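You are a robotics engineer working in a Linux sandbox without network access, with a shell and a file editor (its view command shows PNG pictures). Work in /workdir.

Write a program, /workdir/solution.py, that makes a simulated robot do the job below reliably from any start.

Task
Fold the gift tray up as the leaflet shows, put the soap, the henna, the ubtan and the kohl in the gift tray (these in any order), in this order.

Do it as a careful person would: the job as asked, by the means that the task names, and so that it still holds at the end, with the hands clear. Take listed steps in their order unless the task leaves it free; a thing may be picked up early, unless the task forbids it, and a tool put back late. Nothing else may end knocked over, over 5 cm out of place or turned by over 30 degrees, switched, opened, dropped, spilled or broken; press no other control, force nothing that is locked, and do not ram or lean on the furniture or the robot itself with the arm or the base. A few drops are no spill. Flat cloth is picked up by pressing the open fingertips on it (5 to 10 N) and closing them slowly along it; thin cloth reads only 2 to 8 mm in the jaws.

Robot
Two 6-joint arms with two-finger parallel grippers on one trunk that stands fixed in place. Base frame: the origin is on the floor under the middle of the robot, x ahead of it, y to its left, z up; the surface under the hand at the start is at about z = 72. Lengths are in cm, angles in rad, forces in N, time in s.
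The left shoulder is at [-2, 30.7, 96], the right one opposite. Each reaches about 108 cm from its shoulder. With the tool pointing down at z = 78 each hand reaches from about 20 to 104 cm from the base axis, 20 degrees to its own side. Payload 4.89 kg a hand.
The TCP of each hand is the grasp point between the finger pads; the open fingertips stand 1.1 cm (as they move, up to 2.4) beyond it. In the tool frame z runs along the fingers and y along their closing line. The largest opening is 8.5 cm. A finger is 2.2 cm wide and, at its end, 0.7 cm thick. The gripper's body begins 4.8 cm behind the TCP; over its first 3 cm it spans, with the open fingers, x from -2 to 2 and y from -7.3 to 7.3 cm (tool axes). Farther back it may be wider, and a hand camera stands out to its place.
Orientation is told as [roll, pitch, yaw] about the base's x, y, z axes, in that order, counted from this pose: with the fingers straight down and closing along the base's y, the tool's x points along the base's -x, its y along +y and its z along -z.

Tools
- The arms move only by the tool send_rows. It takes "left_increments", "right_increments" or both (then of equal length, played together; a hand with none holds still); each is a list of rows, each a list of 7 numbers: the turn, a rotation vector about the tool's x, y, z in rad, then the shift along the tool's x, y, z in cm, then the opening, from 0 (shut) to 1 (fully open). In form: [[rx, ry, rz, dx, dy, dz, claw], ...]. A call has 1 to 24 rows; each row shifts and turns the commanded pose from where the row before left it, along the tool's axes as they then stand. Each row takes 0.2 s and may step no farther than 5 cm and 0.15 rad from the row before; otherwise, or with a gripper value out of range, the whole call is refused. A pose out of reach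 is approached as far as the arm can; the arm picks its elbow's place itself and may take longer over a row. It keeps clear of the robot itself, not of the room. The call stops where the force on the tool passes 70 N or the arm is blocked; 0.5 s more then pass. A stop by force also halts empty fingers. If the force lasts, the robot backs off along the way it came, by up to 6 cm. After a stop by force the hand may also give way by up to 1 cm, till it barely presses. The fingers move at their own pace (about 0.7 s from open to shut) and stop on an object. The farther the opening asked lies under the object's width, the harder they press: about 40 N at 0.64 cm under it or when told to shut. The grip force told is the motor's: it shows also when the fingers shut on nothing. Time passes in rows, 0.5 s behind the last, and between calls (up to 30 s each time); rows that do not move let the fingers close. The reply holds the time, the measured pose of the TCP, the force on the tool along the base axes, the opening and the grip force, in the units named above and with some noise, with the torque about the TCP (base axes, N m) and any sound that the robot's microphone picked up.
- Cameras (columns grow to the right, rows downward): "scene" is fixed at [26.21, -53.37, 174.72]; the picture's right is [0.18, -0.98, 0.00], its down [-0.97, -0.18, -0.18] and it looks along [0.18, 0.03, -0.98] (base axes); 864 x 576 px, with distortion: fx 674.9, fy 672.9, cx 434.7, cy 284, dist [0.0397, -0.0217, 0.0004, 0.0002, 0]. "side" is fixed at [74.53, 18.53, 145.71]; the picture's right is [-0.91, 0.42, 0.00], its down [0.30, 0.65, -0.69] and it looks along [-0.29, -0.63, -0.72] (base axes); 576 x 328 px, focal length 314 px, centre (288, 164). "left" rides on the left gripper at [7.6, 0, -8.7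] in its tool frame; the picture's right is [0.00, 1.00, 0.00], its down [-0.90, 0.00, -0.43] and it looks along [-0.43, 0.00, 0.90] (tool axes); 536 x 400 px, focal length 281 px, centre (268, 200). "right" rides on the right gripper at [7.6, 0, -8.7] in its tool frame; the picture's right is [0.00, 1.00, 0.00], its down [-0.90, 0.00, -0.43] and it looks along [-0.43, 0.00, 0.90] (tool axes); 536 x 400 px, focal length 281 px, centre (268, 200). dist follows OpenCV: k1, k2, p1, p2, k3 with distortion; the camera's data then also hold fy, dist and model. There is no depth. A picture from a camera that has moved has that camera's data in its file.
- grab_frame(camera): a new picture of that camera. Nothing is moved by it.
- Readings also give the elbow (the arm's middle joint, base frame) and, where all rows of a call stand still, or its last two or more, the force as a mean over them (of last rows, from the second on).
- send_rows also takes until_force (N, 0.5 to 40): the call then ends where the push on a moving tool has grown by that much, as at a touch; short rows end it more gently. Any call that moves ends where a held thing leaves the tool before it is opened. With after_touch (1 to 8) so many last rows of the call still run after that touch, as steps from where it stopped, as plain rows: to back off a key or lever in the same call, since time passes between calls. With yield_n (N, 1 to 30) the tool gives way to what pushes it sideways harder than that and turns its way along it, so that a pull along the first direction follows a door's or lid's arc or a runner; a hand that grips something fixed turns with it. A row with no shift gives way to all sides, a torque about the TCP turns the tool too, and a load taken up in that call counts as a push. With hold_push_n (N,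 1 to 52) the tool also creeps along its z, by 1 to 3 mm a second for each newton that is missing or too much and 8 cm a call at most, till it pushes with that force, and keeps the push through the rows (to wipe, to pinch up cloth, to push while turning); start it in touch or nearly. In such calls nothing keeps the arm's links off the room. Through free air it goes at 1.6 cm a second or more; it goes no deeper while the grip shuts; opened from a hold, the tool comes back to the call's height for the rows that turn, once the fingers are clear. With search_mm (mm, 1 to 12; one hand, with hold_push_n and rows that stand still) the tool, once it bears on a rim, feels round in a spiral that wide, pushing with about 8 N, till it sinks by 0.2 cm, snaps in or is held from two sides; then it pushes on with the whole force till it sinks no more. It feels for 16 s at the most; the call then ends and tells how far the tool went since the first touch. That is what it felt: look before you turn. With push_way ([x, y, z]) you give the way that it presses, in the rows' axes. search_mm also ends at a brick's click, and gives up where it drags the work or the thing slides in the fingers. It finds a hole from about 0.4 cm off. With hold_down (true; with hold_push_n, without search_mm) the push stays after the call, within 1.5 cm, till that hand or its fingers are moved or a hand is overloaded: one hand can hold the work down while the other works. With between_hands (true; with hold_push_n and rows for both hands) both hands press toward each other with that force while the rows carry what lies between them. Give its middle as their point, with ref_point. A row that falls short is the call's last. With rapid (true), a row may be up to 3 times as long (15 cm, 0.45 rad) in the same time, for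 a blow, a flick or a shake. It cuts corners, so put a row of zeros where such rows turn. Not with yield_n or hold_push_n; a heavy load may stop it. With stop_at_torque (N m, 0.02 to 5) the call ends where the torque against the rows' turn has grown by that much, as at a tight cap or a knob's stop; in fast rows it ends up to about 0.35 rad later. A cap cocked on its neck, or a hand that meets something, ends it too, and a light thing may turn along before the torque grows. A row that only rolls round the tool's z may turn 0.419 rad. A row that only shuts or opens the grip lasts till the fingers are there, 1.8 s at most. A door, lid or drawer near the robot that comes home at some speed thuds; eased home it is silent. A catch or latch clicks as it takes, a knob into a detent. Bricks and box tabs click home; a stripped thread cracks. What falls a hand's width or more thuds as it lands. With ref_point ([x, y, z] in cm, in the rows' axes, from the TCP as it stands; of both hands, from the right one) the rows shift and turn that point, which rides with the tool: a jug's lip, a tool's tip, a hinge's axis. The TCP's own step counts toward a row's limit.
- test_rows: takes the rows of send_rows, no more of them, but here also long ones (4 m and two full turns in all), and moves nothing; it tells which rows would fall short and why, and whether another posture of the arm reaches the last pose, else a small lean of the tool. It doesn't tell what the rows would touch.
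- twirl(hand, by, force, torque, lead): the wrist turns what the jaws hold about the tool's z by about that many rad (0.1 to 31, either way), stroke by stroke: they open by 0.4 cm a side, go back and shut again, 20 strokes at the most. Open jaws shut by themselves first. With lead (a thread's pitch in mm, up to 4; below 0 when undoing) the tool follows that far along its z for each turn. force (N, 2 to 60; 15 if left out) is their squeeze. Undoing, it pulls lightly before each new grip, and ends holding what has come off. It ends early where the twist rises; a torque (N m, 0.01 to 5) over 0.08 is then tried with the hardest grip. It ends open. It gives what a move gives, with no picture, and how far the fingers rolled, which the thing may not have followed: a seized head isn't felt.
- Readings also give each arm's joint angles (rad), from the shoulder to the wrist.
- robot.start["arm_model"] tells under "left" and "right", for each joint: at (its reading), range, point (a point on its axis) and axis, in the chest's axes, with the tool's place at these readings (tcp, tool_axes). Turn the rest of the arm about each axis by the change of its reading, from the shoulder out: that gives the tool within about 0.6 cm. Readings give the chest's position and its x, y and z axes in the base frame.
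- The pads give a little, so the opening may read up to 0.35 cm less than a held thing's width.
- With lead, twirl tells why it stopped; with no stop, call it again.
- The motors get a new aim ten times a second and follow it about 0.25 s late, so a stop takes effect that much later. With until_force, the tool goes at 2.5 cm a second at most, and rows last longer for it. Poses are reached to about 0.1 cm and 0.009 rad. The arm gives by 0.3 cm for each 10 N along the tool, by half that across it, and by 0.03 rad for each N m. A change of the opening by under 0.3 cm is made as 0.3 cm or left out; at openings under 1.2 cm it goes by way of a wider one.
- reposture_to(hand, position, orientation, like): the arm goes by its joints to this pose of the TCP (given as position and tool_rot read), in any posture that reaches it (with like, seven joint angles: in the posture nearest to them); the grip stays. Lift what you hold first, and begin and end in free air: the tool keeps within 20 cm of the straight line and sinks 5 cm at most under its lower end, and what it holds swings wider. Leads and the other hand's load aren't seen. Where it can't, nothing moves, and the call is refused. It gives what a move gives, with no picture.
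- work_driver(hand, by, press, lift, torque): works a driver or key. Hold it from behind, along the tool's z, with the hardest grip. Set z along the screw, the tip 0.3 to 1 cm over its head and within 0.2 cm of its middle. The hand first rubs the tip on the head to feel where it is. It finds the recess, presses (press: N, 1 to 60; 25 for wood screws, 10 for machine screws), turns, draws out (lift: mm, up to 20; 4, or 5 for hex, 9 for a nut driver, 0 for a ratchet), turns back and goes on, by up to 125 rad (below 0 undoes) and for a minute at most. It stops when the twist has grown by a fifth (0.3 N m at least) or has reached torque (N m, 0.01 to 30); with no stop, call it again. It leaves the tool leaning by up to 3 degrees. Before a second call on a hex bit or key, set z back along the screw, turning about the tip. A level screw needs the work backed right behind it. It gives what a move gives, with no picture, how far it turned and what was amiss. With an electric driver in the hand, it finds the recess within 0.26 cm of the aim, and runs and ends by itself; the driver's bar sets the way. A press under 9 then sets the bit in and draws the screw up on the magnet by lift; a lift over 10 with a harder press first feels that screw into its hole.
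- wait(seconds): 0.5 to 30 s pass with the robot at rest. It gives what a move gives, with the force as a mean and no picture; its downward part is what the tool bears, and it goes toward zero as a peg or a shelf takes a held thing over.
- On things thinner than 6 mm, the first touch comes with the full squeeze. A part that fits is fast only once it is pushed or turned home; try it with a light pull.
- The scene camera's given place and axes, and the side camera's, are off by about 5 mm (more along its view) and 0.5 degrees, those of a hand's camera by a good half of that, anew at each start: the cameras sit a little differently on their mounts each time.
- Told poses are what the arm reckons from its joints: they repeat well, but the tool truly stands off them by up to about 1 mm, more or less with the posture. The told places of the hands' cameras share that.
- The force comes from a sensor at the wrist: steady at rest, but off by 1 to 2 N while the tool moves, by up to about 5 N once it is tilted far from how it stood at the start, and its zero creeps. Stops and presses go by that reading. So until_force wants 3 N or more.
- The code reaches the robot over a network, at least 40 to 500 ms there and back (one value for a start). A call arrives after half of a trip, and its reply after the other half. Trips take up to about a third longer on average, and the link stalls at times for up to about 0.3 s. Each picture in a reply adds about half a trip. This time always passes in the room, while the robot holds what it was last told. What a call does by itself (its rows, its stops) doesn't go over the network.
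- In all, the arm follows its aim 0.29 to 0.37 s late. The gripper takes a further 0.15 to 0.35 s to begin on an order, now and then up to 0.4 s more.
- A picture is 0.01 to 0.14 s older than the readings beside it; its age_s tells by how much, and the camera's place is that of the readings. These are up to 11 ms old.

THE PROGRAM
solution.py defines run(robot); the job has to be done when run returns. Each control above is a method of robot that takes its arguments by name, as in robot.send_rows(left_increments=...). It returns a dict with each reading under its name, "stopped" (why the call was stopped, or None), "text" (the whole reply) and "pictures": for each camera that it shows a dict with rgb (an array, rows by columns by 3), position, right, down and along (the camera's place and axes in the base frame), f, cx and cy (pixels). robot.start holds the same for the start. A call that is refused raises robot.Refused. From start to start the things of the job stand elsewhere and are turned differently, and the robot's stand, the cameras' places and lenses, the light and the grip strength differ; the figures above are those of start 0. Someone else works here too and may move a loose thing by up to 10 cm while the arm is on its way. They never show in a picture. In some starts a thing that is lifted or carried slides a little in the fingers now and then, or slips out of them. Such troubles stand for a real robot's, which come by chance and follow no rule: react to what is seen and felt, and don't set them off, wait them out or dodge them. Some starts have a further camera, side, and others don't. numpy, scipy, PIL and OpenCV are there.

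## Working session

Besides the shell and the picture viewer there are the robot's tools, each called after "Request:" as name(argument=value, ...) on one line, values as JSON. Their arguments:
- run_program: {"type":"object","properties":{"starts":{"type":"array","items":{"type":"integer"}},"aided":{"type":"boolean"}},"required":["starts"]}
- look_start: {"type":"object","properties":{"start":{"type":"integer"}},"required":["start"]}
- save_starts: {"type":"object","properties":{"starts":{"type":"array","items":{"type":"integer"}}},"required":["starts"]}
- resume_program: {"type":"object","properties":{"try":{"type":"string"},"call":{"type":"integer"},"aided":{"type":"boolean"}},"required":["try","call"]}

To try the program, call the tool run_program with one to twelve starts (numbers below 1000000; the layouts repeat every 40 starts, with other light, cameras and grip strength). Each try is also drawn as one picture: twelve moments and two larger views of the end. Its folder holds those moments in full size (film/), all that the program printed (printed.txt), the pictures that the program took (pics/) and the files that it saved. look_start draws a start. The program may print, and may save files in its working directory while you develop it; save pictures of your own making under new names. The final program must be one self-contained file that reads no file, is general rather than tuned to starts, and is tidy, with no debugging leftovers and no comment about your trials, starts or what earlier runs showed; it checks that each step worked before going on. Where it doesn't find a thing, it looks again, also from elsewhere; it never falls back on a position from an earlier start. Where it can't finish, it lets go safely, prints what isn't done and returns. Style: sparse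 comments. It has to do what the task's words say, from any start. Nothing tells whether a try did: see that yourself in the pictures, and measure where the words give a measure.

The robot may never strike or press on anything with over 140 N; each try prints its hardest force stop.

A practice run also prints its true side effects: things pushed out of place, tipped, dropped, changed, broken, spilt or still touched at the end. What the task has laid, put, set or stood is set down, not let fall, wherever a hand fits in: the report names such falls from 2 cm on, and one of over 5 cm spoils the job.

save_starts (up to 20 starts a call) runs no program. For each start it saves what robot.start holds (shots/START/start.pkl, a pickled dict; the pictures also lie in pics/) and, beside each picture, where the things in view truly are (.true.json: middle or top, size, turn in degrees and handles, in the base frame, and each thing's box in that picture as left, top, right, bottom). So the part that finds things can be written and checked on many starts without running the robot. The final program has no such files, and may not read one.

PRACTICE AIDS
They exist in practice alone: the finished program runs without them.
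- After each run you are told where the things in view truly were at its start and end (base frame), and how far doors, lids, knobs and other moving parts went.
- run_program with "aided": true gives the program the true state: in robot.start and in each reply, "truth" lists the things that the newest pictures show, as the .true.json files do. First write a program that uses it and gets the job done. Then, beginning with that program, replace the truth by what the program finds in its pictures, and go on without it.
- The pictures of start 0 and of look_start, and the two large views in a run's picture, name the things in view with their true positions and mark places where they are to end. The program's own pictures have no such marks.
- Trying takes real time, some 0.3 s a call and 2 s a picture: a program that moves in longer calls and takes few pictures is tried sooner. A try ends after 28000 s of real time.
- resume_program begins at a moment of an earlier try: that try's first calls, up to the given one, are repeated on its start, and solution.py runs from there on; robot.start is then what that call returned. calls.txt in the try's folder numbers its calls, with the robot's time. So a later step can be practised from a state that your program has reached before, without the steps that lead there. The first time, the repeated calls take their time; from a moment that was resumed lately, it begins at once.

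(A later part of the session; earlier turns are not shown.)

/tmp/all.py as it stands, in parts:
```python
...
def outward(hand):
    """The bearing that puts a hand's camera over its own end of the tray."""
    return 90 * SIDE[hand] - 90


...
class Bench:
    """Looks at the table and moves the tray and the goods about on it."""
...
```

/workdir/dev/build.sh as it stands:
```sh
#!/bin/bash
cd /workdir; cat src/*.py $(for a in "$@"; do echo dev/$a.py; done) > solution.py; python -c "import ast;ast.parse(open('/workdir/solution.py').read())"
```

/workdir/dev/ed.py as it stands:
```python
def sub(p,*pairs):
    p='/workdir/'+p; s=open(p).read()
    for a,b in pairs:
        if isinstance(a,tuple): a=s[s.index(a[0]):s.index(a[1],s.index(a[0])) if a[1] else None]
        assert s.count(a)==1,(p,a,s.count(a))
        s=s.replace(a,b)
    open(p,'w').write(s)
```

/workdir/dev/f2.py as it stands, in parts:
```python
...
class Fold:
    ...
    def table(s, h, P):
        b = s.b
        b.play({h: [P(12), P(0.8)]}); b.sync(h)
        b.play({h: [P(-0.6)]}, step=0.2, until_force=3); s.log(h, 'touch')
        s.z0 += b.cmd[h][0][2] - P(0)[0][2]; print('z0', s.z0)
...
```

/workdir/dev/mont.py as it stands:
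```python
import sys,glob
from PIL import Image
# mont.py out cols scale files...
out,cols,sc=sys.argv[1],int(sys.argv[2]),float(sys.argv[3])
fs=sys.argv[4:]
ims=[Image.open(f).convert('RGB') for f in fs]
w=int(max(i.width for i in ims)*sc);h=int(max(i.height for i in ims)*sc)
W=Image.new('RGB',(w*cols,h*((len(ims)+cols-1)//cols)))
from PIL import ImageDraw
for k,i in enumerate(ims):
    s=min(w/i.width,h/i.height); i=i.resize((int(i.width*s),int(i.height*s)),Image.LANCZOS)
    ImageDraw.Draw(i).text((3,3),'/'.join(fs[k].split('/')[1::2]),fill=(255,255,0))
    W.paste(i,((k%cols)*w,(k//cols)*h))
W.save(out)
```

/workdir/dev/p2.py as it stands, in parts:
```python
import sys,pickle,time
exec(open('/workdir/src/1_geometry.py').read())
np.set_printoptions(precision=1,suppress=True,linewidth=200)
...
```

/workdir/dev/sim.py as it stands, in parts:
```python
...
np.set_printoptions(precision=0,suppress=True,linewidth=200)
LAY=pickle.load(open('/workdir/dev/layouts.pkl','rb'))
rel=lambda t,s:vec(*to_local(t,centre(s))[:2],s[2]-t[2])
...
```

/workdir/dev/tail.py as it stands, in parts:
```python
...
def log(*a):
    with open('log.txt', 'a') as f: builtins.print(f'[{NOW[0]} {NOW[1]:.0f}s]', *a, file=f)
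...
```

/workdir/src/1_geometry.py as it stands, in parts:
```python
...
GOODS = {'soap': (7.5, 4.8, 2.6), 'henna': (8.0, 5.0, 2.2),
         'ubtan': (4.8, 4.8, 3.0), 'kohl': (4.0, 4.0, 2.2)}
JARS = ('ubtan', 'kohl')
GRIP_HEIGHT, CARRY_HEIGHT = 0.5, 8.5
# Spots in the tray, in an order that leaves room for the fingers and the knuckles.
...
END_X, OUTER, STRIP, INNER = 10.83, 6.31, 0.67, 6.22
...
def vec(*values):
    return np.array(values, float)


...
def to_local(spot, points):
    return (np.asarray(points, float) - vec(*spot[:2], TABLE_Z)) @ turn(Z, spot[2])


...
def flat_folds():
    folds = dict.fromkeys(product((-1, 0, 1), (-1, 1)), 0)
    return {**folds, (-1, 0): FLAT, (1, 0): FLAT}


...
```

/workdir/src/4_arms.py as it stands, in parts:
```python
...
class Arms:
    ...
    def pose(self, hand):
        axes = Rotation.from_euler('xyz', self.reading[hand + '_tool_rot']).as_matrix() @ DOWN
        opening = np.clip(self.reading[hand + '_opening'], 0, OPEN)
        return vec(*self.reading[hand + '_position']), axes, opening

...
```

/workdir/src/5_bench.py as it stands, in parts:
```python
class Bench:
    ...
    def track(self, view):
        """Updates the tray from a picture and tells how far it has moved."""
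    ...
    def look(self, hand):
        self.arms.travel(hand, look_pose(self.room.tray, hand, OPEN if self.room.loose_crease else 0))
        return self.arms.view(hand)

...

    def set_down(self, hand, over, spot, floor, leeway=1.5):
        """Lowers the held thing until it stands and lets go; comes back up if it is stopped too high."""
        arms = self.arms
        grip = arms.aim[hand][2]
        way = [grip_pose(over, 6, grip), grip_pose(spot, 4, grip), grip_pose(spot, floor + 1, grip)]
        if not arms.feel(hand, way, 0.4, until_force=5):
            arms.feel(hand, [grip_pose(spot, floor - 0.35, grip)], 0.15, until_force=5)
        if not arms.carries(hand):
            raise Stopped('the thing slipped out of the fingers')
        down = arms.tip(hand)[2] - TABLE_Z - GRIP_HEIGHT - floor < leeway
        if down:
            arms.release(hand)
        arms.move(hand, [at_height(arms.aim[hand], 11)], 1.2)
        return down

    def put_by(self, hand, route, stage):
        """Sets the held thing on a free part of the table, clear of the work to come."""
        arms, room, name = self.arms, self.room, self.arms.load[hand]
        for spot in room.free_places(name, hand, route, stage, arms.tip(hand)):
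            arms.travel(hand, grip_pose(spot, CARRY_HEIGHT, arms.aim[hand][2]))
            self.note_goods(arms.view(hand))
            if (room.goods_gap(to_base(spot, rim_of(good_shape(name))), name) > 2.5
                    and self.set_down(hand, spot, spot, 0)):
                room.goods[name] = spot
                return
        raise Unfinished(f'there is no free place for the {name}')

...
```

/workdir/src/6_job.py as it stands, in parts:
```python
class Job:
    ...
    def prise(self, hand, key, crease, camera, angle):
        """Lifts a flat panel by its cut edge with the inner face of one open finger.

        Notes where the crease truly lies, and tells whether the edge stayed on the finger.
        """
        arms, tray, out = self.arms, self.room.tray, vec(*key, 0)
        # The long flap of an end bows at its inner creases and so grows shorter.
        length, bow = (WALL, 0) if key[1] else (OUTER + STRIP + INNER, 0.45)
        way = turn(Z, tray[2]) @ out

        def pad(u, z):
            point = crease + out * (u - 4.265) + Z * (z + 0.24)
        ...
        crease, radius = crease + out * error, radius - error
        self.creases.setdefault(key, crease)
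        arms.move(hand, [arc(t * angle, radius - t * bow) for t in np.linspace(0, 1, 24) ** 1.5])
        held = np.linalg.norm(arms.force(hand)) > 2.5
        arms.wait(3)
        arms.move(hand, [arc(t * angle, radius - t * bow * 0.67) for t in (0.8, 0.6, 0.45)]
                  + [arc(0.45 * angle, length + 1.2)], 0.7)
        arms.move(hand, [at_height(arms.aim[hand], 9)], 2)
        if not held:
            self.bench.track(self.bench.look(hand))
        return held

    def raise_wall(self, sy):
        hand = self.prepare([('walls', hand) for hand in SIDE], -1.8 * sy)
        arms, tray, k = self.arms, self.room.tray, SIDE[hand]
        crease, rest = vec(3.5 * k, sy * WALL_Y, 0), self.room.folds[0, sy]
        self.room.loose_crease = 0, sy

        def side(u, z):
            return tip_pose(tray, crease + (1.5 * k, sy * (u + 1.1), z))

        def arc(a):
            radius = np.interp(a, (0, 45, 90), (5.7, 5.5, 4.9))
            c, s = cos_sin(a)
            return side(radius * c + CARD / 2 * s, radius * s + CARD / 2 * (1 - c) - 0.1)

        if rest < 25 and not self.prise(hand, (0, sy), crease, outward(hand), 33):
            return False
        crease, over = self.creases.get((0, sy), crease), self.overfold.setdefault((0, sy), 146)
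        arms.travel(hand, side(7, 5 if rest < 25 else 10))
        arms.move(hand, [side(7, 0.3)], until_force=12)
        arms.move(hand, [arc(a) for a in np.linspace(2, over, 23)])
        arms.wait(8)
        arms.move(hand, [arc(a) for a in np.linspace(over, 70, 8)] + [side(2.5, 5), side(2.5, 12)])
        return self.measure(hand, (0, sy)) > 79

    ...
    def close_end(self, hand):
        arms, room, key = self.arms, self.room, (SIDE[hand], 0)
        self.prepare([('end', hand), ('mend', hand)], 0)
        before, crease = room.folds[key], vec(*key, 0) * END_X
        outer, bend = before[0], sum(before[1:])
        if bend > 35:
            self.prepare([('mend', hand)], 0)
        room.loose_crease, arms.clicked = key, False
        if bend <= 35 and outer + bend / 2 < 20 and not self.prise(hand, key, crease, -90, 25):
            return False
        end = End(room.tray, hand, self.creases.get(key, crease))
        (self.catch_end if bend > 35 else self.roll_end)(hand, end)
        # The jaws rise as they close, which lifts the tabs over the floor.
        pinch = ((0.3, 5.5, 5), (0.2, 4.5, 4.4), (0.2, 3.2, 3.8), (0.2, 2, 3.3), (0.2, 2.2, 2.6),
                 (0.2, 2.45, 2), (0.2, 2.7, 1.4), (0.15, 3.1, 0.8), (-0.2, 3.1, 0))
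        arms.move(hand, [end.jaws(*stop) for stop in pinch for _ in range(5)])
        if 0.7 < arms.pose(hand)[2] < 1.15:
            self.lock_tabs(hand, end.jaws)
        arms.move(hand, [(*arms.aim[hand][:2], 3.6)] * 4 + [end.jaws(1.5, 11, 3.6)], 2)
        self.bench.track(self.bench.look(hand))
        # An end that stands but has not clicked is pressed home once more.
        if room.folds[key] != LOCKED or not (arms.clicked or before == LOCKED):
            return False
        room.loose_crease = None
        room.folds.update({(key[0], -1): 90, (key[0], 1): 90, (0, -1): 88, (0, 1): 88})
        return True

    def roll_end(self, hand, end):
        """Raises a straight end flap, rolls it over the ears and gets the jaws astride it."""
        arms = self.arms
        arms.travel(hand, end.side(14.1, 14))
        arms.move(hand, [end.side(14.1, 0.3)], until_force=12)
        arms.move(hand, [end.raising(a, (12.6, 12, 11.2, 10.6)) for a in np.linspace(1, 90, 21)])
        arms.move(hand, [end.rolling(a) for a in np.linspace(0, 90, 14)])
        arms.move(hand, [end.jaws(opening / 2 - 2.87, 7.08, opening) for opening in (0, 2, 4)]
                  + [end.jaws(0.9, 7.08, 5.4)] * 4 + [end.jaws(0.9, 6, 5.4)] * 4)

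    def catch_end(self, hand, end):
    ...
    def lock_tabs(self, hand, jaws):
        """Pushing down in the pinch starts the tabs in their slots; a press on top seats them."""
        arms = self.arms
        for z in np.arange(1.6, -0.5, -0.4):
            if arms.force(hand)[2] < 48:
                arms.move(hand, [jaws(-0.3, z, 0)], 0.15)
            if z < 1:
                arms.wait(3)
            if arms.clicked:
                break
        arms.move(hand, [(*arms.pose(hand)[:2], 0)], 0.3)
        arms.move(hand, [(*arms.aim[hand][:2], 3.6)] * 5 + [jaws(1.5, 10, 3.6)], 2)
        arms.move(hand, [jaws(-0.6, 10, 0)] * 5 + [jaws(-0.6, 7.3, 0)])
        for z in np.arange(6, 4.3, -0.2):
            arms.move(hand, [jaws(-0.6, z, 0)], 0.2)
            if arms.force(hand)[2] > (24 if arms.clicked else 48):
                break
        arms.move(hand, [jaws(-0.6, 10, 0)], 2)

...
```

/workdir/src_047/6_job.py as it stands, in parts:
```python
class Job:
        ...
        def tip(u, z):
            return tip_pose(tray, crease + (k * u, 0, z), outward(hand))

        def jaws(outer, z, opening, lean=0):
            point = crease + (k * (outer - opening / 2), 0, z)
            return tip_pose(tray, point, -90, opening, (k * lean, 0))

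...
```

```bash
cd /workdir && cat dev/tail.py dev/inj.py; ls runs | tail -25; python dev/mont.py /tmp/m.png 2 1 runs/052_start93/pics/340_left.png runs/052_start93/pics/346_left.png; ls runs/052_start93/pics | tail -60 | head -30 | tr '\n' ' '
```

```text
# ---- development tail ----
import builtins, traceback, time
np.set_printoptions(precision=2, suppress=True, linewidth=200)
TRUTH = {}; FRESH = {}; NOW = [0, 0]
def log(*a):
    with open('log.txt', 'a') as f: builtins.print(f'[{NOW[0]} {NOW[1]:.0f}s]', *a, file=f)
class Spy:
    def __init__(s, r): s.r = r; s.start = r.start; s.Refused = r.Refused; s.note(r.start)
    def note(s, rep):
        if rep.get('truth') and rep.get('pictures'):
            FRESH.clear(); FRESH.update({t['name']: t for t in rep['truth']}); TRUTH.update(FRESH)
        NOW[1] = rep.get('t', NOW[1])
        for l in rep.get('text', '').split('\n'):
            if any(w in l.lower() for w in ('click', 'thud', 'sound', 'heard', 'crack')): log('SOUND', l[:200])
    def __getattr__(s, n):
        def call(**kw):
            rep = getattr(s.r, n)(**kw); NOW[0] += 1; s.note(rep)
            if n == 'send_rows':
                h = 'left' if 'left_increments' in kw else 'right'
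                with open('moves.txt', 'a') as f:
                    R = JOB[0].room.tray if JOB and JOB[0].room.tray is not None else vec(0, 0, 0); g = OTHER[h]
                    ax = Rotation.from_euler('xyz', rep[h + '_tool_rot']).as_matrix() @ DOWN
                    fr = [x for x in traceback.extract_stack() if x.name not in ('f', 'call', 'feel', 'move', 'wrapped')][-1]
                    builtins.print(NOW[0], fr.name, fr.lineno, h[0], 'tip', to_local(R, vec(*rep[h + '_position']) + ax[:, 2] * tip_length(min(8.5, rep[h + '_opening']))), 'F', (vec(*rep[h + '_wrist_force']) @ turn(Z, R[2])).round(1), 'w', rep[h + '_opening'], rep[h + '_finger_force'], 'oF', (vec(*rep[g + '_wrist_force']) @ turn(Z, R[2])).round(0), (rep['stopped'] or '')[:60], file=f)
            return rep
        return call
JOB = []
def spy(cls, name, after=None):
    f = getattr(cls, name)
    def wrapped(self, *a, **kw):
        try: r = f(self, *a, **kw)
        except Stopped as e:
            if not hasattr(e, 'told'): e.told = 1; log('STOPPED in', name, [x.name + str(x.lineno) for x in traceback.extract_tb(e.__traceback__)][1:], str(e)[:200])
            raise
        try: after and after(self, r, *a)
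        except Exception as e: log('LOGERR', name, repr(e))
        return r
    setattr(cls, name, wrapped)
def err(spot, name):
    t = FRESH.get(name)
    return t and vec(*(spot[:2] - t['centre'][:2]), 0 if name in JARS else wrap(spot[2] - t['yaw'], 180)).round(1).tolist()
def angles():
    return ' '.join(f"{''.join(w[0] for w in n.split()[2:])}={t['now']:.0f}" for n, t in sorted(FRESH.items()) if abs(t.get('now', 0)) > 0.5)
loc = lambda r, s: vec(*to_local(r.table, centre(s))[:2], s[2] - r.table[2]).round(1).tolist()
def on_track(s, r, v):
    e = err(s.room.tray, 'gift tray')
    if r > 0.6 or e and max(abs(e[0]), abs(e[1])) > 0.25: log('  track moved %.1f err' % r, e)
spy(Bench, 'track', on_track)
spy(Bench, 'look', lambda s, r, h: (h, 1) in SEEN or SEEN.add((h, 1)) or log('camera', h, np.array(s.arms.mount_errors[h]).round(2).tolist())); SEEN = set()
spy(Room, 'best_station', lambda s, r, st: log('station', r[1], 'stay' if r[0] is s.tray else (loc(s, s.tray), loc(s, r[0])), 'ease %.2f' % r[2], 'goods', ''.join(n[0] for n in s.goods)))
spy(Bench, 'slide_tray', lambda s, r, route: log('slid to', loc(s.room, s.room.tray), 'gain %.1f' % s.turn_gain))
spy(Bench, 'pick', lambda s, r, n, *a: log('picked', n, r, s.arms.reading[r + '_opening'], s.arms.reading[r + '_finger_force']))
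spy(Bench, 'set_down', lambda s, r, h, o, spot, fl, *a: log('set', r, vec(*to_local(s.room.tray, centre(spot))[:2], spot[2] - s.room.tray[2]).round(1), fl))
spy(Bench, 'tray_moved', lambda s, r, v: log('close', r, (follow_tray([v], s.room.tray, s.room.folds, s.room.table, s.room.leaflet)[0] - s.room.tray).round(1), 'was off', err(s.room.tray, 'gift tray')))
spy(Bench, 'inspect', lambda s, r, h: log('packed', h[0], {n[0]: (p - PLACES[n])[:2].round(1).tolist() for n, p in s.room.packed.items()}))
spy(Bench, 'draw_out', lambda s, r, n: log('drew', n, s.room.goods.get(n)))
for n in ('survey', 'hold', 'take_station', 'seek', 'back_off'): spy(Bench, n)
spy(Job, "prise", lambda s, r, h, key, c, *a: log("prise", h, r, s.creases[key] - c))
spy(Job, 'measure', lambda s, r, h, c: log('measure', c, 'over %.0f' % s.overfold[c], r, 'wall', s.room.folds[0, c[1]], '|', angles()))
spy(Job, 'close_end', lambda s, r, h: log('end', h, r, s.room.folds[SIDE[h], 0], angles()))
for n in ('raise_wall', 'turn_ear', 'put_in'): spy(Job, n)
spy(Job, '__init__', lambda s, r, robot: JOB.append(s))
real_run = run
def run(robot):
    try: real_run(Spy(robot)); log('END')
    except BaseException: log(traceback.format_exc()[-1500:])
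def print(*a): log(*a)


# ---- fault injection ----
import random
PLAN = {}
base_getattr = Spy.__getattr__
def inj_getattr(s, n):
    call = base_getattr(s, n)
    if n != 'send_rows': return call
    def f(**kw):
        fr = [x for x in traceback.extract_stack() if x.name not in ('f', 'call', 'feel', 'move', 'wrapped')][-1]
        key = next(k for k in kw if k.endswith('increments')); h = key.split('_')[0]; rows = kw[key]
        if PLAN.get('where') == fr.name and len(rows) >= 9 and 'until_force' not in kw or PLAN.get('where') == fr.name == 'turn_ear' and len(rows) > 15:
            PLAN['n'] -= 1
            if PLAN['n'] < 0:
                kind = PLAN['kind']; PLAN.clear(); m = random.randrange(2, len(rows) - 1)
                call(**{**kw, key: rows[:m]})
                rep = call(**{key: [[0, 0, 0, 0.05 * (-1) ** i, 0, 0, rows[m - 1][6]] for i in range(12)], 'until_force': 0.5})
                log('INJECT', kind, fr.name, fr.lineno, m, len(rows), bool(rep['stopped']))
                if kind == 'jolt': rep = call(**{OTHER[h] + '_increments': [[0, 0, 0, 0, 0, -0.1, 0]] * 2}); rep = call(**{OTHER[h] + '_increments': [[0, 0, 0, 0, 0, -round(rep[OTHER[h] + '_wrist_force'][2] / 28, 2), 0]]})
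                return {**rep, 'stopped': f"stopped in row {m} ({OTHER[h] if kind == 'jolt' else h} hand): injected"}
        return call(**kw)
    return f
Spy.__getattr__ = inj_getattr
DONE = {}
def arm_(name, choices, times=1, p=1):
    g = getattr(Job, name)
    def wrapped(self, *a):
        DONE[name, a] = DONE.get((name, a), 0) + 1; PLAN.clear()
        if DONE[name, a] <= times and random.random() < p:
            w, n = random.choice(choices); PLAN.update(where=w, n=n, kind=random.choice(['abort'] * 3 + ['jolt']))
        return g(self, *a)
    setattr(Job, name, wrapped)
arm_('raise_wall', [('prise', 0), ('raise_wall', 0), ('raise_wall', 0)], p=0.6)
arm_('turn_ear', [('turn_ear', 0)], p=0.15)
arm_('close_end', [('prise', 0), ('roll_end', 0), ('roll_end', 0), ('roll_end', 1), ('roll_end', 1), ('roll_end', 2), ('close_end', 0), ('close_end', 1), ('close_end', 1)])
def prep(s, r, st, y):
    if s.room.loose_crease:
        for c in ('scene', r): s.arms.robot.grab_frame(camera=c)
        log('  loose', s.room.loose_crease, s.room.folds[s.room.loose_crease], angles(), err(s.room.tray, 'gift tray'))
spy(Job, 'prepare', prep)
046_start61
047_start46
047_start48
047_start49
047_start51
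047_start58
047_start59
047_start63
047_start64
047_start67
047_start68
048_start63
049_start63
050_start63
051_start46
052_start101
052_start102
052_start106
052_start83
052_start85
052_start87
052_start89
052_start93
052_start95
052_start97
393_left.json 393_left.png 397_left.json 397_left.png 401_left.json 401_left.png 405_left.json 405_left.png 410_left.json 410_left.png 414_left.json 414_left.png 418_left.json 418_left.png 422_left.json 422_left.png 426_left.json 426_left.png 431_left.json 431_left.png 435_left.json 435_left.png 439_left.json 439_left.png 443_left.json 443_left.png 447_left.json 447_left.png 452_left.json 452_left.png 
```

View /tmp/m.png

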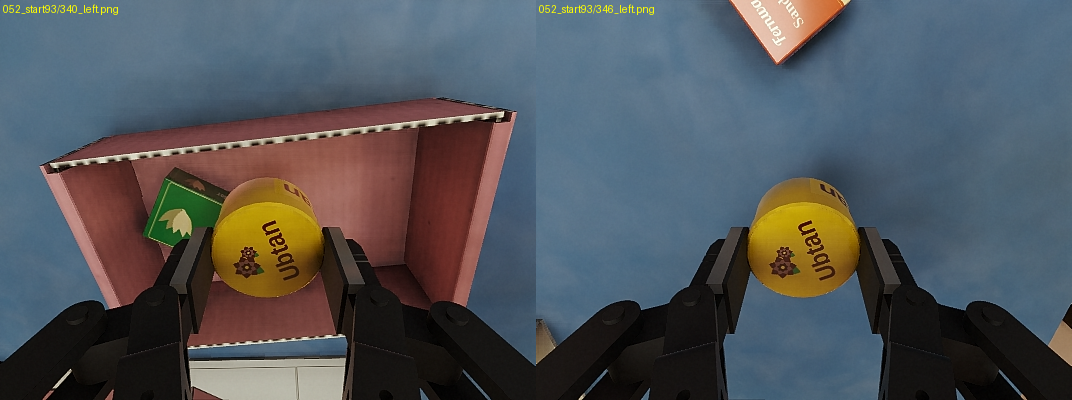

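```bash
cd /workdir && cp -r src src_052 && cat > /tmp/e.py <<'EOF'
import sys; sys.path.insert(0,'/workdir/dev')
from ed import sub
sub('src/6_job.py',
("""                  + [end.jaws(0.9, 7.08, 5.4)] * 4 + [end.jaws(0.9, 6, 5.4)] * 4)
""","""                  + [end.jaws(2.1, 7.08, 6.6)] * 4 + [end.jaws(2.1, 5.7, 6.6)] * 3
                  + [end.jaws(1.2, 5.6, 5.8)] * 4)
"""),
("""        if 0.7 < arms.pose(hand)[2] < 1.15:
            self.lock_tabs(hand, end.jaws)
""","""        if 0.7 < arms.pose(hand)[2] < 1.15:
            middle = to_local(end.tray, arms.tip(hand))[0]
            end.crease = vec(middle + key[0] * STRIP / 2, *end.crease[1:])
            self.lock_tabs(hand, end.jaws)
"""),
("[jaws(-0.6, 10, 0)] * 5 + [jaws(-0.6, 7.3, 0)]","[jaws(-0.68, 10, 0)] * 5 + [jaws(-0.68, 7.3, 0)]"),
("[jaws(-0.6, z, 0)]","[jaws(-0.68, z, 0)]"),
("[jaws(-0.6, 10, 0)], 2","[jaws(-0.68, 10, 0)], 2"),
("""        if rest < 25 and not self.prise(hand, (0, sy), crease, outward(hand), 33):
            return False
""","""        if rest < 25 and not self.prise(hand, (0, sy), crease, outward(hand), 33):
            return False
"""),
("""        if not held:
            self.bench.track(self.bench.look(hand))
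        return held
""","""        if held or self.room.folds[key] != flat_folds()[key]:
            return True
        self.bench.track(self.bench.look(hand))
        return False
"""),
("and tells whether the edge stayed on the finger.","and tells whether the edge is now off the table."),
)
sub('src/5_bench.py',
("def set_down(self, hand, over, spot, floor, leeway=1.5):","def set_down(self, hand, over, spot, floor, leeway):"),
("and self.set_down(hand, spot, spot, 0)):","and self.set_down(hand, spot, spot, 0, GOODS[name][2] + 1)):"),
)
sub('src/1_geometry.py',("GRIP_HEIGHT, CARRY_HEIGHT = 0.5, 8.5","GRIP_HEIGHT, CARRY_HEIGHT = 0.5, 9.0"))
EOF
python /tmp/e.py && grep -n "loose\|prise\|INJECT\|end " runs/052_start85/log.txt | cut -c1-200 | head -40; grep -n "set_down" runs/052_start93/moves.txt | head -20
```

```text
3:[30 62s] prise right True [ 0.    0.02 -0.11]
7:[52 127s] prise right True [ 0.    0.23 -0.15]
8:[56 138s] INJECT abort raise_wall 1459 12 23 True
11:[75 174s]   loose (0, 1) 42 bw=38 fw=84 lfe=-6 rfe=-6 [-0.1, -0.0, -0.2]
19:[109 260s] INJECT abort turn_ear 1470 10 20 True
40:[220 560s] prise left True [ 0.2   0.   -0.01]
41:[224 573s] INJECT abort roll_end 1509 8 21 True
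42:[224 573s] STOPPED in close_end ['close_end1488', 'roll_end1509', 'move932'] stopped in row 8 (left hand): injected
44:[244 618s]   loose (-1, 0) (9, 0, 0) bw=80 fw=81 lbe=83 lfe=84 low=2 rbe=83 rfe=84 [-0.1, -0.1, -1.0]
45:[253 644s] prise left True [ 0.2   0.   -0.01]
48:[285 726s] end left True (90, 90, 90) bw=88 fw=88 lfe=90 liw=87 low=90 lwt=93 rbe=83 rfe=84
51:[308 784s] prise right True [-0.07  0.   -0.09]
52:[312 799s] INJECT abort roll_end 1509 13 21 True
53:[312 799s] STOPPED in close_end ['close_end1488', 'roll_end1509', 'move932'] stopped in row 13 (right hand): injected
55:[329 831s]   loose (1, 0) (18, 0, 0) bw=88 fw=88 lfe=90 liw=87 low=90 lwt=93 rbe=83 rfe=84 row=10 rwt=12 [-0.2, 0.1, -0.7]
56:[341 861s] prise right False [-0.07  0.   -0.09]
57:[341 861s] end right False (18, 0, 0) bw=88 fw=88 lfe=90 liw=87 low=90 lwt=93 rbe=83 rfe=84 row=10 rwt=14
58:[343 861s]   loose (1, 0) (18, 0, 0) bw=88 fw=88 lfe=90 liw=87 low=90 lwt=93 rbe=83 rfe=84 row=10 rwt=14 [-0.2, 0.1, 0.3]
59:[355 890s] prise right False [-0.07  0.   -0.09]
60:[355 890s] end right False (18, 0, 0) bw=88 fw=88 lfe=90 liw=87 low=90 lwt=93 rbe=83 rfe=84 row=10 rwt=14
61:[357 890s]   loose (1, 0) (18, 0, 0) bw=88 fw=88 lfe=90 liw=87 low=90 lwt=93 rbe=83 rfe=84 row=10 rwt=14 [-0.2, 0.1, 0.4]
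62:[369 919s] prise right False [-0.07  0.   -0.09]
63:[369 919s] end right False (18, 0, 0) bw=88 fw=88 lfe=90 liw=87 low=90 lwt=93 rbe=83 rfe=84 row=10 rwt=14
64:[371 919s]   loose (1, 0) (18, 0, 0) bw=88 fw=88 lfe=90 liw=87 low=90 lwt=93 rbe=83 rfe=84 row=10 rwt=14 [-0.2, 0.1, 0.4]
65:[383 948s] prise right False [-0.07  0.   -0.09]
66:[383 948s] end right False (18, 0, 0) bw=88 fw=88 lfe=90 liw=87 low=90 lwt=93 rbe=83 rfe=84 row=10 rwt=14
67:[385 948s]   loose (1, 0) (18, 0, 0) bw=88 fw=88 lfe=90 liw=87 low=90 lwt=93 rbe=83 rfe=84 row=10 rwt=14 [-0.1, 0.1, 0.3]
68:[397 977s] prise right False [-0.07  0.   -0.09]
69:[397 977s] end right False (18, 0, 0) bw=88 fw=88 lfe=90 liw=87 low=90 lwt=93 rbe=83 rfe=84 row=10 rwt=14
70:[397 977s] Trouble: an end wall is not locked
10:23 set_down 1267 r tip [ 47.88 -14.14   1.52] F [-0.4  0.7  0.1] w 5.0 17.3 oF [-0.  1.  0.] 
11:24 set_down 1268 r tip [ 47.9  -14.13   0.2 ] F [-0.4  1.2  0.1] w 5.0 17.5 oF [-0.  1.  0.] 
13:26 set_down 1274 r tip [ 47.88 -14.14   9.04] F [-0.3  0.5 -0.2] w 5.65 0.0 oF [-0.  0.  0.] 
200:263 set_down 1267 r tip [-0.29  4.08  1.81] F [-0.   0.1 -0.3] w 3.96 21.1 oF [-0.  0.  1.] 
201:264 set_down 1268 r tip [-0.27  4.09  0.59] F [-0.1 -0.7  3.5] w 3.96 21.0 oF [-0.  0.  1.] 
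203:266 set_down 1274 r tip [-0.3   4.03  8.81] F [-0.3  0.2 -1. ] w 4.68 0.0 oF [-0.  0.  1.] 
212:279 set_down 1267 r tip [4.77 0.15 1.76] F [-0.2  0.4 -0.2] w 5.04 17.0 oF [-0.  0.  1.] 
213:280 set_down 1268 r tip [4.82 0.09 0.53] F [0.1 0.2 0.1] w 5.04 17.3 oF [-1.  0.  1.] 
215:282 set_down 1274 r tip [4.78 0.1  8.97] F [0.3 0.4 0.2] w 5.65 0.1 oF [-1.  0.  1.] 
225:296 set_down 1267 l tip [ 0.53 -3.68  2.37] F [-0.4  0.2  1.3] w 4.79 18.9 oF [-0.  0.  0.] stopped in row 19 (left hand): the force on the tool changed
226:297 set_down 1274 l tip [ 0.49 -3.67  8.9 ] F [-0.5  0.7 -0.7] w 4.79 19.2 oF [0. 0. 1.] 
230:302 set_down 1267 l tip [-37.19   6.02   2.06] F [-0.9  0.5  0.1] w 4.79 19.9 oF [0. 1. 0.] stopped in row 20 (left hand): the force on the tool changed
231:303 set_down 1274 l tip [-37.18   6.     8.86] F [-0.6  0.6 -0.7] w 4.79 19.2 oF [0. 1. 0.] 
233:306 set_down 1267 l tip [-37.19   6.12   2.13] F [-0.6  0.9  0.3] w 4.79 19.2 oF [0. 1. 0.] stopped in row 21 (left hand): the force on the tool changed
234:307 set_down 1274 l tip [-37.23   6.1    8.93] F [-0.5 -0.1 -0.5] w 4.79 19.0 oF [0. 1. 0.] 
236:310 set_down 1267 l tip [-37.26   6.08   2.15] F [-0.7  0.8  0.8] w 4.79 19.5 oF [-0.  1.  0.] stopped in row 21 (left hand): the force on the tool changed
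237:311 set_down 1274 l tip [-37.29   6.06   8.88] F [-0.7 -0.1 -0.7] w 4.79 19.3 oF [-0.  0.  0.] 
239:314 set_down 1267 l tip [-36.98   9.06   2.14] F [-0.3  0.4  1. ] w 4.79 19.3 oF [-0.  1.  1.] stopped in row 21 (left hand): the force on the tool changed
240:315 set_down 1274 l tip [-37.01   9.05   8.83] F [-0.7  0.1 -0.4] w 4.79 19.1 oF [0. 1. 1.] 
242:318 set_down 1267 l tip [-37.03   9.05   2.12] F [0.2 0.5 0.9] w 4.79 19.6 oF [0. 1. 0.] stopped in row 21 (left hand): the force on the tool changed
```

```bash
cd /workdir && cat > /tmp/e.py <<'EOF'
import sys; sys.path.insert(0,'/workdir/dev')
from ed import sub
sub('dev/tail.py',("real_run = run\n","""base_note = Bench.note_goods
def note_goods(s, v):
    old = dict(s.room.goods); r = base_note(s, v)
    for n, p in old.items():
        if n not in s.room.goods: log('GONE', n)
        elif np.hypot(*(p - s.room.goods[n])[:2]) > 2.5: log('MOVED', n, (s.room.goods[n] - p).round(1))
    return r
Bench.note_goods = note_goods
real_run = run
"""))
EOF
python /tmp/e.py && dev/build.sh tail && timeout 560 python dev/sim.py 0 3 2>&1 | tail -8
```

```text
(no output)
```

```bash
cd /workdir && cat dev/sim.py | head -70
```

```text
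"""kinematic dry run of the whole job: sim.py first last  (n>=30: mixed layouts)"""
import sys,pickle,time,glob,traceback,builtins
src=''.join(open(f).read() for f in sorted(glob.glob('/workdir/src/*.py'))); open('/tmp/all.py','w').write(src)
exec(compile(src,'/tmp/all.py','exec'))
np.set_printoptions(precision=0,suppress=True,linewidth=200)
LAY=pickle.load(open('/workdir/dev/layouts.pkl','rb'))
rel=lambda t,s:vec(*to_local(t,centre(s))[:2],s[2]-t[2])
def layout(n):
    W.base=n%30
    if n<30: return LAY[n]
    g=np.random.default_rng(n); a,b=LAY[n%30],LAY[g.integers(30)]
    t=a[0]+(b[0]-a[0])*g.uniform(0,0.5)+g.normal(0,(1.5,1.5,2))
    f=lambda s:moved(t,*rel(a[0],s))
    return t,f(a[1]),f(a[2]),{k:f(s)+(0,0,g.uniform(0,180)*(k in JARS)) for k,s in a[3].items()}
class W: pass
def read(a):
    r={'text':'','stopped':None}
    for h in SIDE:
        p=a.aim[h]; q=joints_for(h,p)
        if q is None: W.bad.add('unreachable '+caller()); q=W.q[h]
        W.q[h]=q
        r.update({h+'_position':p[0],h+'_tool_rot':Rotation.from_matrix(p[1]@DOWN).as_euler('xyz'),h+'_opening':p[2],h+'_joint angles':np.insert(q,2,0),h+'_finger_force':17,h+'_wrist_force':vec(0,0,46)})
    a.reading=r
def caller(): return [x.name for x in traceback.extract_stack() if x.filename=='/tmp/all.py' and x.name not in('move','travel','lift','rest')][-1]
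def feel(a,hand,poses,step=4.5,**o):
    others=body_of(OTHER[hand],a.aim[OTHER[hand]],W.q[OTHER[hand]])
    for _,p in list(a.rows(hand,poses,4.9)):
        q=joints_for(hand,p)
        if q is None: W.bad.add('unreachable '+caller()); continue
        if abs(q-W.q[hand]).max()>1: W.bad.add('jump '+caller())
        W.q[hand]=q
        W.arm=min(W.arm,(ball_gap(body_of(hand,p,q),others),caller())); W.room=min(W.room,(a.room.clearance(hand,p),caller()))
    a.aim[hand]=poses[-1] if poses else a.aim[hand]; read(a); W.calls+=1
    if o.get('until_force')==3 and caller()=='prise': a.aim[hand]=raised(a.aim[hand],0.6); read(a); return True
    return False
Arms.feel=feel; Arms.wait=lambda a,s:None; Arms.view=lambda a,c:c
def force(a,h):
    f=sys._getframe(1)
    return f.f_locals['way']*12 if f.f_code.co_name=='prise' else vec(0,0,46)
Arms.force=force
find_table=lambda v:W.L[0]; find_leaflet=lambda *a:W.L[2]; find_blank=lambda *a:W.L[1] if W.job.room.tray is None else W.job.room.tray
follow_tray=lambda v,t,*a:(t,1); crease_angle=lambda *a:84; fold_state=lambda v,t,f,c:(W.tries.setdefault(c,[]).append(1) or (54,49,49) if 'close_end' in [x.name for x in traceback.extract_stack()][-4:] and 0 else W.state.get(c,f[c])); find_packed=lambda *a:dict(W.packed)
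Bench.note_goods=lambda b,v:list(b.room.goods)
def wrap_(cls,n,f):
    g=getattr(cls,n)
    def w(s,*a):
        x=f(s,*a); r=g(s,*a); x and x(r); return r
    setattr(cls,n,w)
wrap_(Bench,'set_down',lambda s,h,o,sp,fl,*a:W.packed.update({s.arms.load[h]:rel(s.room.tray,sp)}) if fl else W.msg.append('by:'+s.arms.load[h][0]))
wrap_(Job,'roll_end',lambda s,h,e:W.state.update({(SIDE[h],0):(54,49,49) if MEND else LOCKED}) or setattr(s.arms,'clicked',True))
wrap_(Job,'catch_end',lambda s,h,e:W.state.update({(SIDE[h],0):LOCKED}) or setattr(s.arms,'clicked',True))
import os; MEND=os.environ.get('MEND')
wrap_(Bench,'draw_out',lambda s,n:W.msg.append('draw:'+n[0]))
wrap_(Room,'best_station',lambda s,st:lambda r:W.msg.append(r[1][0][0]+r[1][1][0]+'%.1f'%r[2]+('' if r[0] is s.tray else str((rel(s.table,r[0])-rel(s.table,s.tray)).round().astype(int).tolist()).replace(' ',''))))
oi=Stopped.__init__
def si(s,m): oi(s,m); W.bad.add(f'{m} in {caller()}')
Stopped.__init__=si
def one(n):
    W.L=layout(n); W.q={}; W.bad=set(); W.msg=[]; W.packed={}; W.state={}; W.arm=W.room=(99,''); W.calls=0; t=time.time()
    a=W(); d=pickle.load(open(f'/workdir/shots/{W.base}/start.pkl','rb')); a.aim={h:(vec(*d[h+'_position']),DOWN,8.5) for h in SIDE}; read(a)
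    rb=W(); rb.start={**a.reading,'pictures':{'scene':0}}
    job=W.job=Job(rb); job.room.goods=dict(W.L[3])
    globals()['print']=lambda *a:W.bad.add(' '.join(map(str,a)).upper())
    try: job.fold(); job.pack()
    except Unfinished as e: print(e)
    job.bench.leave()
    if W.bad or W.arm[0]<1 or W.room[0]<0.3 or len(sys.argv)>3:
        builtins.print(n,' '.join(W.msg[:14]),'| arm %.1f %s'%W.arm,'room %.1f %s'%W.room,W.calls,'%.0fs'%(time.time()-t),sorted(W.bad),flush=True)
if __name__=='__main__':
    for n in range(int(sys.argv[1]),int(sys.argv[2])): one(n)
```

Request:
run_program(starts=[120,121,122,124,130,132,134,136,140,145,149,125], aided=true)

```text
start 120: the program ran to its end; ended at 932 s after 376 calls; force stops 0; side effects: none; picture: runs/053_start120/film.png
truly, at the start (base frame, cm): gift tray middle [48.5, -37.3, 72.1], turned 45.0 degrees; soap middle [67.7, -11.2, 73.3], turned 104.0 degrees; gift tray inside top [48.2, -37.0, 72.3], turned 45.0 degrees; henna middle [44.7, -72.1, 73.1], turned -68.0 degrees; ubtan middle [45.3, -7.0, 73.5], turned 65.0 degrees; kohl middle [54.3, -78.7, 73.1], turned 164.0 degrees; gift tray left inner wall middle [33.7, -52.1, 72.1], turned to 0.0 degrees (shut 90.0, open 0.0); gift tray left wall top middle [36.1, -49.6, 72.1], turned to 0.0 degrees (shut 90.0, open 0.0); gift tray left outer wall middle [38.5, -47.2, 72.1], turned to 0.0 degrees (shut 90.0, open 0.0); gift tray left back ear middle [32.1, -40.0, 72.1], turned to 0.0 degrees (shut 90.0, open 0.0); gift tray left front ear middle [45.7, -53.7, 72.1], turned to 0.0 degrees (shut 90.0, open 0.0); gift tray back wall middle [41.5, -30.3, 72.1], turned to 0.0 degrees (shut 90.0, open 0.0); gift tray front wall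 middle [55.4, -44.2, 72.1], turned to 0.0 degrees (shut 90.0, open 0.0); gift tray right back ear middle [51.2, -20.9, 72.1], turned to 0.0 degrees (shut 90.0, open 0.0); gift tray right inner wall middle [63.3, -22.5, 72.1], turned to 0.0 degrees (shut 90.0, open 0.0); gift tray right wall top middle [60.8, -25.0, 72.1], turned to 0.0 degrees (shut 90.0, open 0.0)
truly, at the end (base frame, cm): gift tray middle [54.5, -17.8, 72.1], turned 65.0 degrees; soap middle [56.8, -13.1, 73.6], turned -142.0 degrees; gift tray inside top [54.2, -17.6, 72.3], turned 65.0 degrees; henna middle [52.6, -22.2, 73.4], turned 32.0 degrees; ubtan middle [50.9, -16.7, 73.8], turned 76.0 degrees; kohl middle [58.4, -19.2, 73.4], turned -159.0 degrees; gift tray front wall middle [60.6, -20.6, 75.3], turned to 89.3 degrees (shut 90.0, open 0.0); gift tray right wall top middle [58.9, -8.2, 78.4], turned to 93.4 degrees (shut 90.0, open 0.0); gift tray left wall top middle [50.1, -27.3, 78.4], turned to 93.1 degrees (shut 90.0, open 0.0); gift tray back wall middle [48.5, -15.0, 75.3], turned to 89.3 degrees (shut 90.0, open 0.0); gift tray right inner wall middle [58.8, -8.5, 75.3], turned to 85.9 degrees (shut 90.0, open 0.0); gift tray left inner wall middle [50.3, -27.0, 75.3], turned to 86.2 degrees (shut 90.0, open 0.0); gift tray right outer wall middle [59.1, -7.9, 75.3], turned to 89.6 degrees (shut 90.0, open 0.0); gift tray left outer wall middle [50.0, -27.6, 75.3], turned to 89.6 degrees (shut 90.0, open 0.0); gift tray right back ear middle [55.6, -6.7, 75.2], turned to 89.6 degrees (shut 90.0, open 0.0); gift tray left back ear middle [46.8, -25.8, 75.2], turned to 89.6 degrees (shut 90.0, open 0.0)
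truly, parts that move: gift tray left inner wall turns from 90 (shut) to 0 (open) degrees: 0 at the start, 0 to 109.4 on the way, 86.2 at the end; gift tray left wall top turns from 90 (shut) to 0 (open) degrees: 0 at the start, 0 to 99.8 on the way, 93.1 at the end; gift tray left outer wall turns from 90 (shut) to 0 (open) degrees: 0 at the start, 0 to 90.4 on the way, 89.6 at the end; gift tray left back ear turns from 90 (shut) to 0 (open) degrees: 0 at the start, -18.9 to 143.2 on the way, 89.6 at the end; gift tray left front ear turns from 90 (shut) to 0 (open) degrees: 0 at the start, -13.8 to 140.2 on the way, 89.6 at the end; gift tray back wall turns from 90 (shut) to 0 (open) degrees: 0 at the start, 0 to 143.2 on the way, 89.3 at the end; gift tray front wall turns from 90 (shut) to 0 (open) degrees: 0 at the start, 0 to 141.5 on the way, 89.3 at the end; gift tray right back ear turns from 90 (shut) to 0 (open) degrees: 0 at the start, -18.9 to 144.2 on the way, 89.6 at the end

start 121: the program ran to its end; ended at 882 s after 332 calls; force stops 0; side effects: none; picture: runs/053_start121/film.png
truly, at the start (base frame, cm): gift tray middle [50.4, -43.8, 72.1], turned -117.0 degrees; soap middle [65.4, -18.4, 73.3], turned 137.0 degrees; gift tray inside top [50.8, -44.0, 72.3], turned -117.0 degrees; henna middle [43.4, -81.3, 73.1], turned -144.0 degrees; ubtan middle [63.7, 1.4, 73.5], turned 137.0 degrees; kohl middle [59.5, -67.9, 73.1], turned 129.0 degrees; gift tray right outer wall middle [44.0, -56.2, 72.1], turned to 0.0 degrees (shut 90.0, open 0.0); gift tray right front ear middle [35.7, -51.3, 72.1], turned to 0.0 degrees (shut 90.0, open 0.0); gift tray right wall top middle [42.4, -59.3, 72.1], turned to 0.0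 degrees (shut 90.0, open 0.0); gift tray right inner wall middle [40.8, -62.4, 72.1], turned to 0.0 degrees (shut 90.0, open 0.0); gift tray front wall middle [41.7, -39.3, 72.1], turned to 0.0 degrees (shut 90.0, open 0.0); gift tray right back ear middle [52.8, -60.2, 72.1], turned to 0.0 degrees (shut 90.0, open 0.0); gift tray left inner wall middle [60.0, -25.2, 72.1], turned to 0.0 degrees (shut 90.0, open 0.0); gift tray back wall middle [59.2, -48.3, 72.1], turned to 0.0 degrees (shut 90.0, open 0.0); gift tray left wall top middle [58.4, -28.2, 72.1], turned to 0.0 degrees (shut 90.0, open 0.0); gift tray left front ear middle [48.0, -27.4, 72.1], turned to 0.0 degrees (shut 90.0, open 0.0)
truly, at the end (base frame, cm): gift tray middle [55.0, -25.8, 72.1], turned -110.0 degrees; soap middle [57.0, -21.0, 73.6], turned -137.0 degrees; gift tray inside top [55.3, -25.9, 72.3], turned -110.0 degrees; henna middle [53.5, -30.3, 73.4], turned 37.0 degrees; ubtan middle [51.5, -25.0, 73.8], turned 132.0 degrees; kohl middle [58.8, -26.8, 73.4], turned 149.0 degrees; gift tray back wall middle [61.3, -28.0, 75.3], turned to 89.3 degrees (shut 90.0, open 0.0); gift tray left wall top middle [58.5, -15.9, 78.4], turned to 92.7 degrees (shut 90.0, open 0.0); gift tray right wall top middle [51.4, -35.7, 78.4], turned to 93.7 degrees (shut 90.0, open 0.0); gift tray front wall middle [48.7, -23.5, 75.3], turned to 89.4 degrees (shut 90.0, open 0.0); gift tray left inner wall middle [58.4, -16.2, 75.3], turned to 86.7 degrees (shut 90.0, open 0.0); gift tray right inner wall middle [51.5, -35.3, 75.3], turned to 85.6 degrees (shut 90.0, open 0.0); gift tray left outer wall middle [58.6, -15.6, 75.3], turned to 89.6 degrees (shut 90.0, open 0.0); gift tray right outer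 wall middle [51.3, -36.0, 75.3], turned to 89.6 degrees (shut 90.0, open 0.0); gift tray left front ear middle [55.0, -14.6, 75.2], turned to 89.6 degrees (shut 90.0, open 0.0); gift tray right front ear middle [47.9, -34.4, 75.2], turned to 89.6 degrees (shut 90.0, open 0.0)
truly, parts that move: gift tray right outer wall turns from 90 (shut) to 0 (open) degrees: 0 at the start, 0 to 90.3 on the way, 89.6 at the end; gift tray right front ear turns from 90 (shut) to 0 (open) degrees: 0 at the start, -18.9 to 143.3 on the way, 89.6 at the end; gift tray right wall top turns from 90 (shut) to 0 (open) degrees: 0 at the start, 0 to 99.6 on the way, 93.7 at the end; gift tray right inner wall turns from 90 (shut) to 0 (open) degrees: 0 at the start, 0 to 109.3 on the way, 85.6 at the end; gift tray front wall turns from 90 (shut) to 0 (open) degrees: 0 at the start, 0 to 143.2 on the way, 89.4 at the end; gift tray right back ear turns from 90 (shut) to 0 (open) degrees: 0 at the start, -14.2 to 139 on the way, 89.6 at the end; gift tray left inner wall turns from 90 (shut) to 0 (open) degrees: 0 at the start, 0 to 110.9 on the way, 86.7 at the end; gift tray back wall turns from 90 (shut) to 0 (open) degrees: 0 at the start, 0 to 141.7 on the way, 89.3 at the end

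start 122: the program ran to its end; ended at 930 s after 358 calls; force stops 1, the hardest at 70 N; side effects: none; picture: runs/053_start122/film.png
truly, at the start (base frame, cm): gift tray middle [40.0, -43.5, 72.1], turned 86.0 degrees; soap middle [37.7, -10.1, 73.3], turned 8.0 degrees; gift tray inside top [39.6, -43.5, 72.3], turned 86.0 degrees; henna middle [59.3, -69.0, 73.1], turned -66.0 degrees; ubtan middle [47.2, -1.8, 73.5], turned 17.0 degrees; kohl middle [68.5, -79.8, 73.1], turned 134.0 degrees; gift tray left inner wall middle [38.6, -64.4, 72.1], turned to 0.0 degrees (shut 90.0, open 0.0); gift tray right inner wall middle [41.4, -22.6, 72.1], turned to 0.0 degrees (shut 90.0, open 0.0); gift tray left wall top middle [38.8, -61.0, 72.1], turned to 0.0 degrees (shut 90.0, open 0.0); gift tray right wall top middle [41.2, -26.1, 72.1], turned to 0.0 degrees (shut 90.0, open 0.0); gift tray left back ear middle [29.4, -56.3, 72.1], turned to 0.0 degrees (shut 90.0, open 0.0); gift tray left outer wall middle [39.1, -57.5, 72.1], turned to 0.0 degrees (shut 90.0, open 0.0); gift tray right outer wall middle [40.9, -29.5, 72.1], turned to 0.0 degrees (shut 90.0, open 0.0); gift tray right front ear middle [50.6, -30.7, 72.1], turned to 0.0 degrees (shut 90.0, open 0.0); gift tray left front ear middle [48.7, -57.6, 72.1], turned to 0.0 degrees (shut 90.0, open 0.0); gift tray right back ear middle [31.3, -29.4, 72.1], turned to 0.0 degrees (shut 90.0, open 0.0)
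truly, at the end (base frame, cm): gift tray middle [44.7, -5.3, 72.1], turned 79.0 degrees; soap middle [45.8, -0.2, 73.6], turned 52.0 degrees; gift tray inside top [44.3, -5.2, 72.3], turned 79.0 degrees; henna middle [43.9, -10.1, 73.4], turned 46.0 degrees; ubtan middle [41.1, -5.2, 73.8], turned 47.0 degrees; kohl middle [48.8, -5.8, 73.4], turned 179.0 degrees; gift tray front wall middle [51.3, -6.6, 75.3], turned to 89.3 degrees (shut 90.0, open 0.0); gift tray right wall top middle [46.7, 5.0, 78.4], turned to 94.2 degrees (shut 90.0, open 0.0); gift tray left wall top middle [42.7, -15.6, 78.4], turned to 92.7 degrees (shut 90.0, open 0.0); gift tray back wall middle [38.2, -4.0, 75.3], turned to 89.4 degrees (shut 90.0, open 0.0); gift tray right inner wall middle [46.7, 4.7, 75.3], turned to 85.1 degrees (shut 90.0, open 0.0); gift tray left inner wall middle [42.8, -15.2, 75.3], turned to 86.7 degrees (shut 90.0, open 0.0); gift tray right outer wall middle [46.8, 5.4, 75.3], turned to 89.6 degrees (shut 90.0, open 0.0); gift tray left outer wall middle [42.6, -15.9, 75.3], turned to 89.6 degrees (shut 90.0, open 0.0); gift tray right back ear middle [43.1, 5.7, 75.2], turned to 89.6 degrees (shut 90.0, open 0.0); gift tray left back ear middle [39.1, -14.9, 75.2], turned to 89.6 degrees (shut 90.0, open 0.0)
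truly, parts that move: gift tray left inner wall turns from 90 (shut) to 0 (open) degrees: 0 at the start, 0 to 111 on the way, 86.7 at the end; gift tray right inner wall turns from 90 (shut) to 0 (open) degrees: 0 at the start, 0 to 102.9 on the way, 85.1 at the end; gift tray left wall top turns from 90 (shut) to 0 (open) degrees: 0 at the start, 0 to 94 on the way, 92.7 at the end; gift tray right wall top turns from 90 (shut) to 0 (open) degrees: 0 at the start, 0 to 99.3 on the way, 94.2 at the end; gift tray left back ear turns from 90 (shut) to 0 (open) degrees: 0 at the start, -19.4 to 144.8 on the way, 89.6 at the end; gift tray left outer wall turns from 90 (shut) to 0 (open) degrees: 0 at the start, 0 to 90.4 on the way, 89.6 at the end; gift tray right outer wall turns from 90 (shut) to 0 (open) degrees: 0 at the start, 0 to 90.4 on the way, 89.6 at the end; gift tray right front ear turns from 90 (shut) to 0 (open) degrees: 0 at the start, -15.9 to 141.5 on the way, 89.6 at the end

start 124: the program ran to its end; ended at 869 s after 351 calls; force stops 0; side effects: none; picture: runs/053_start124/film.png
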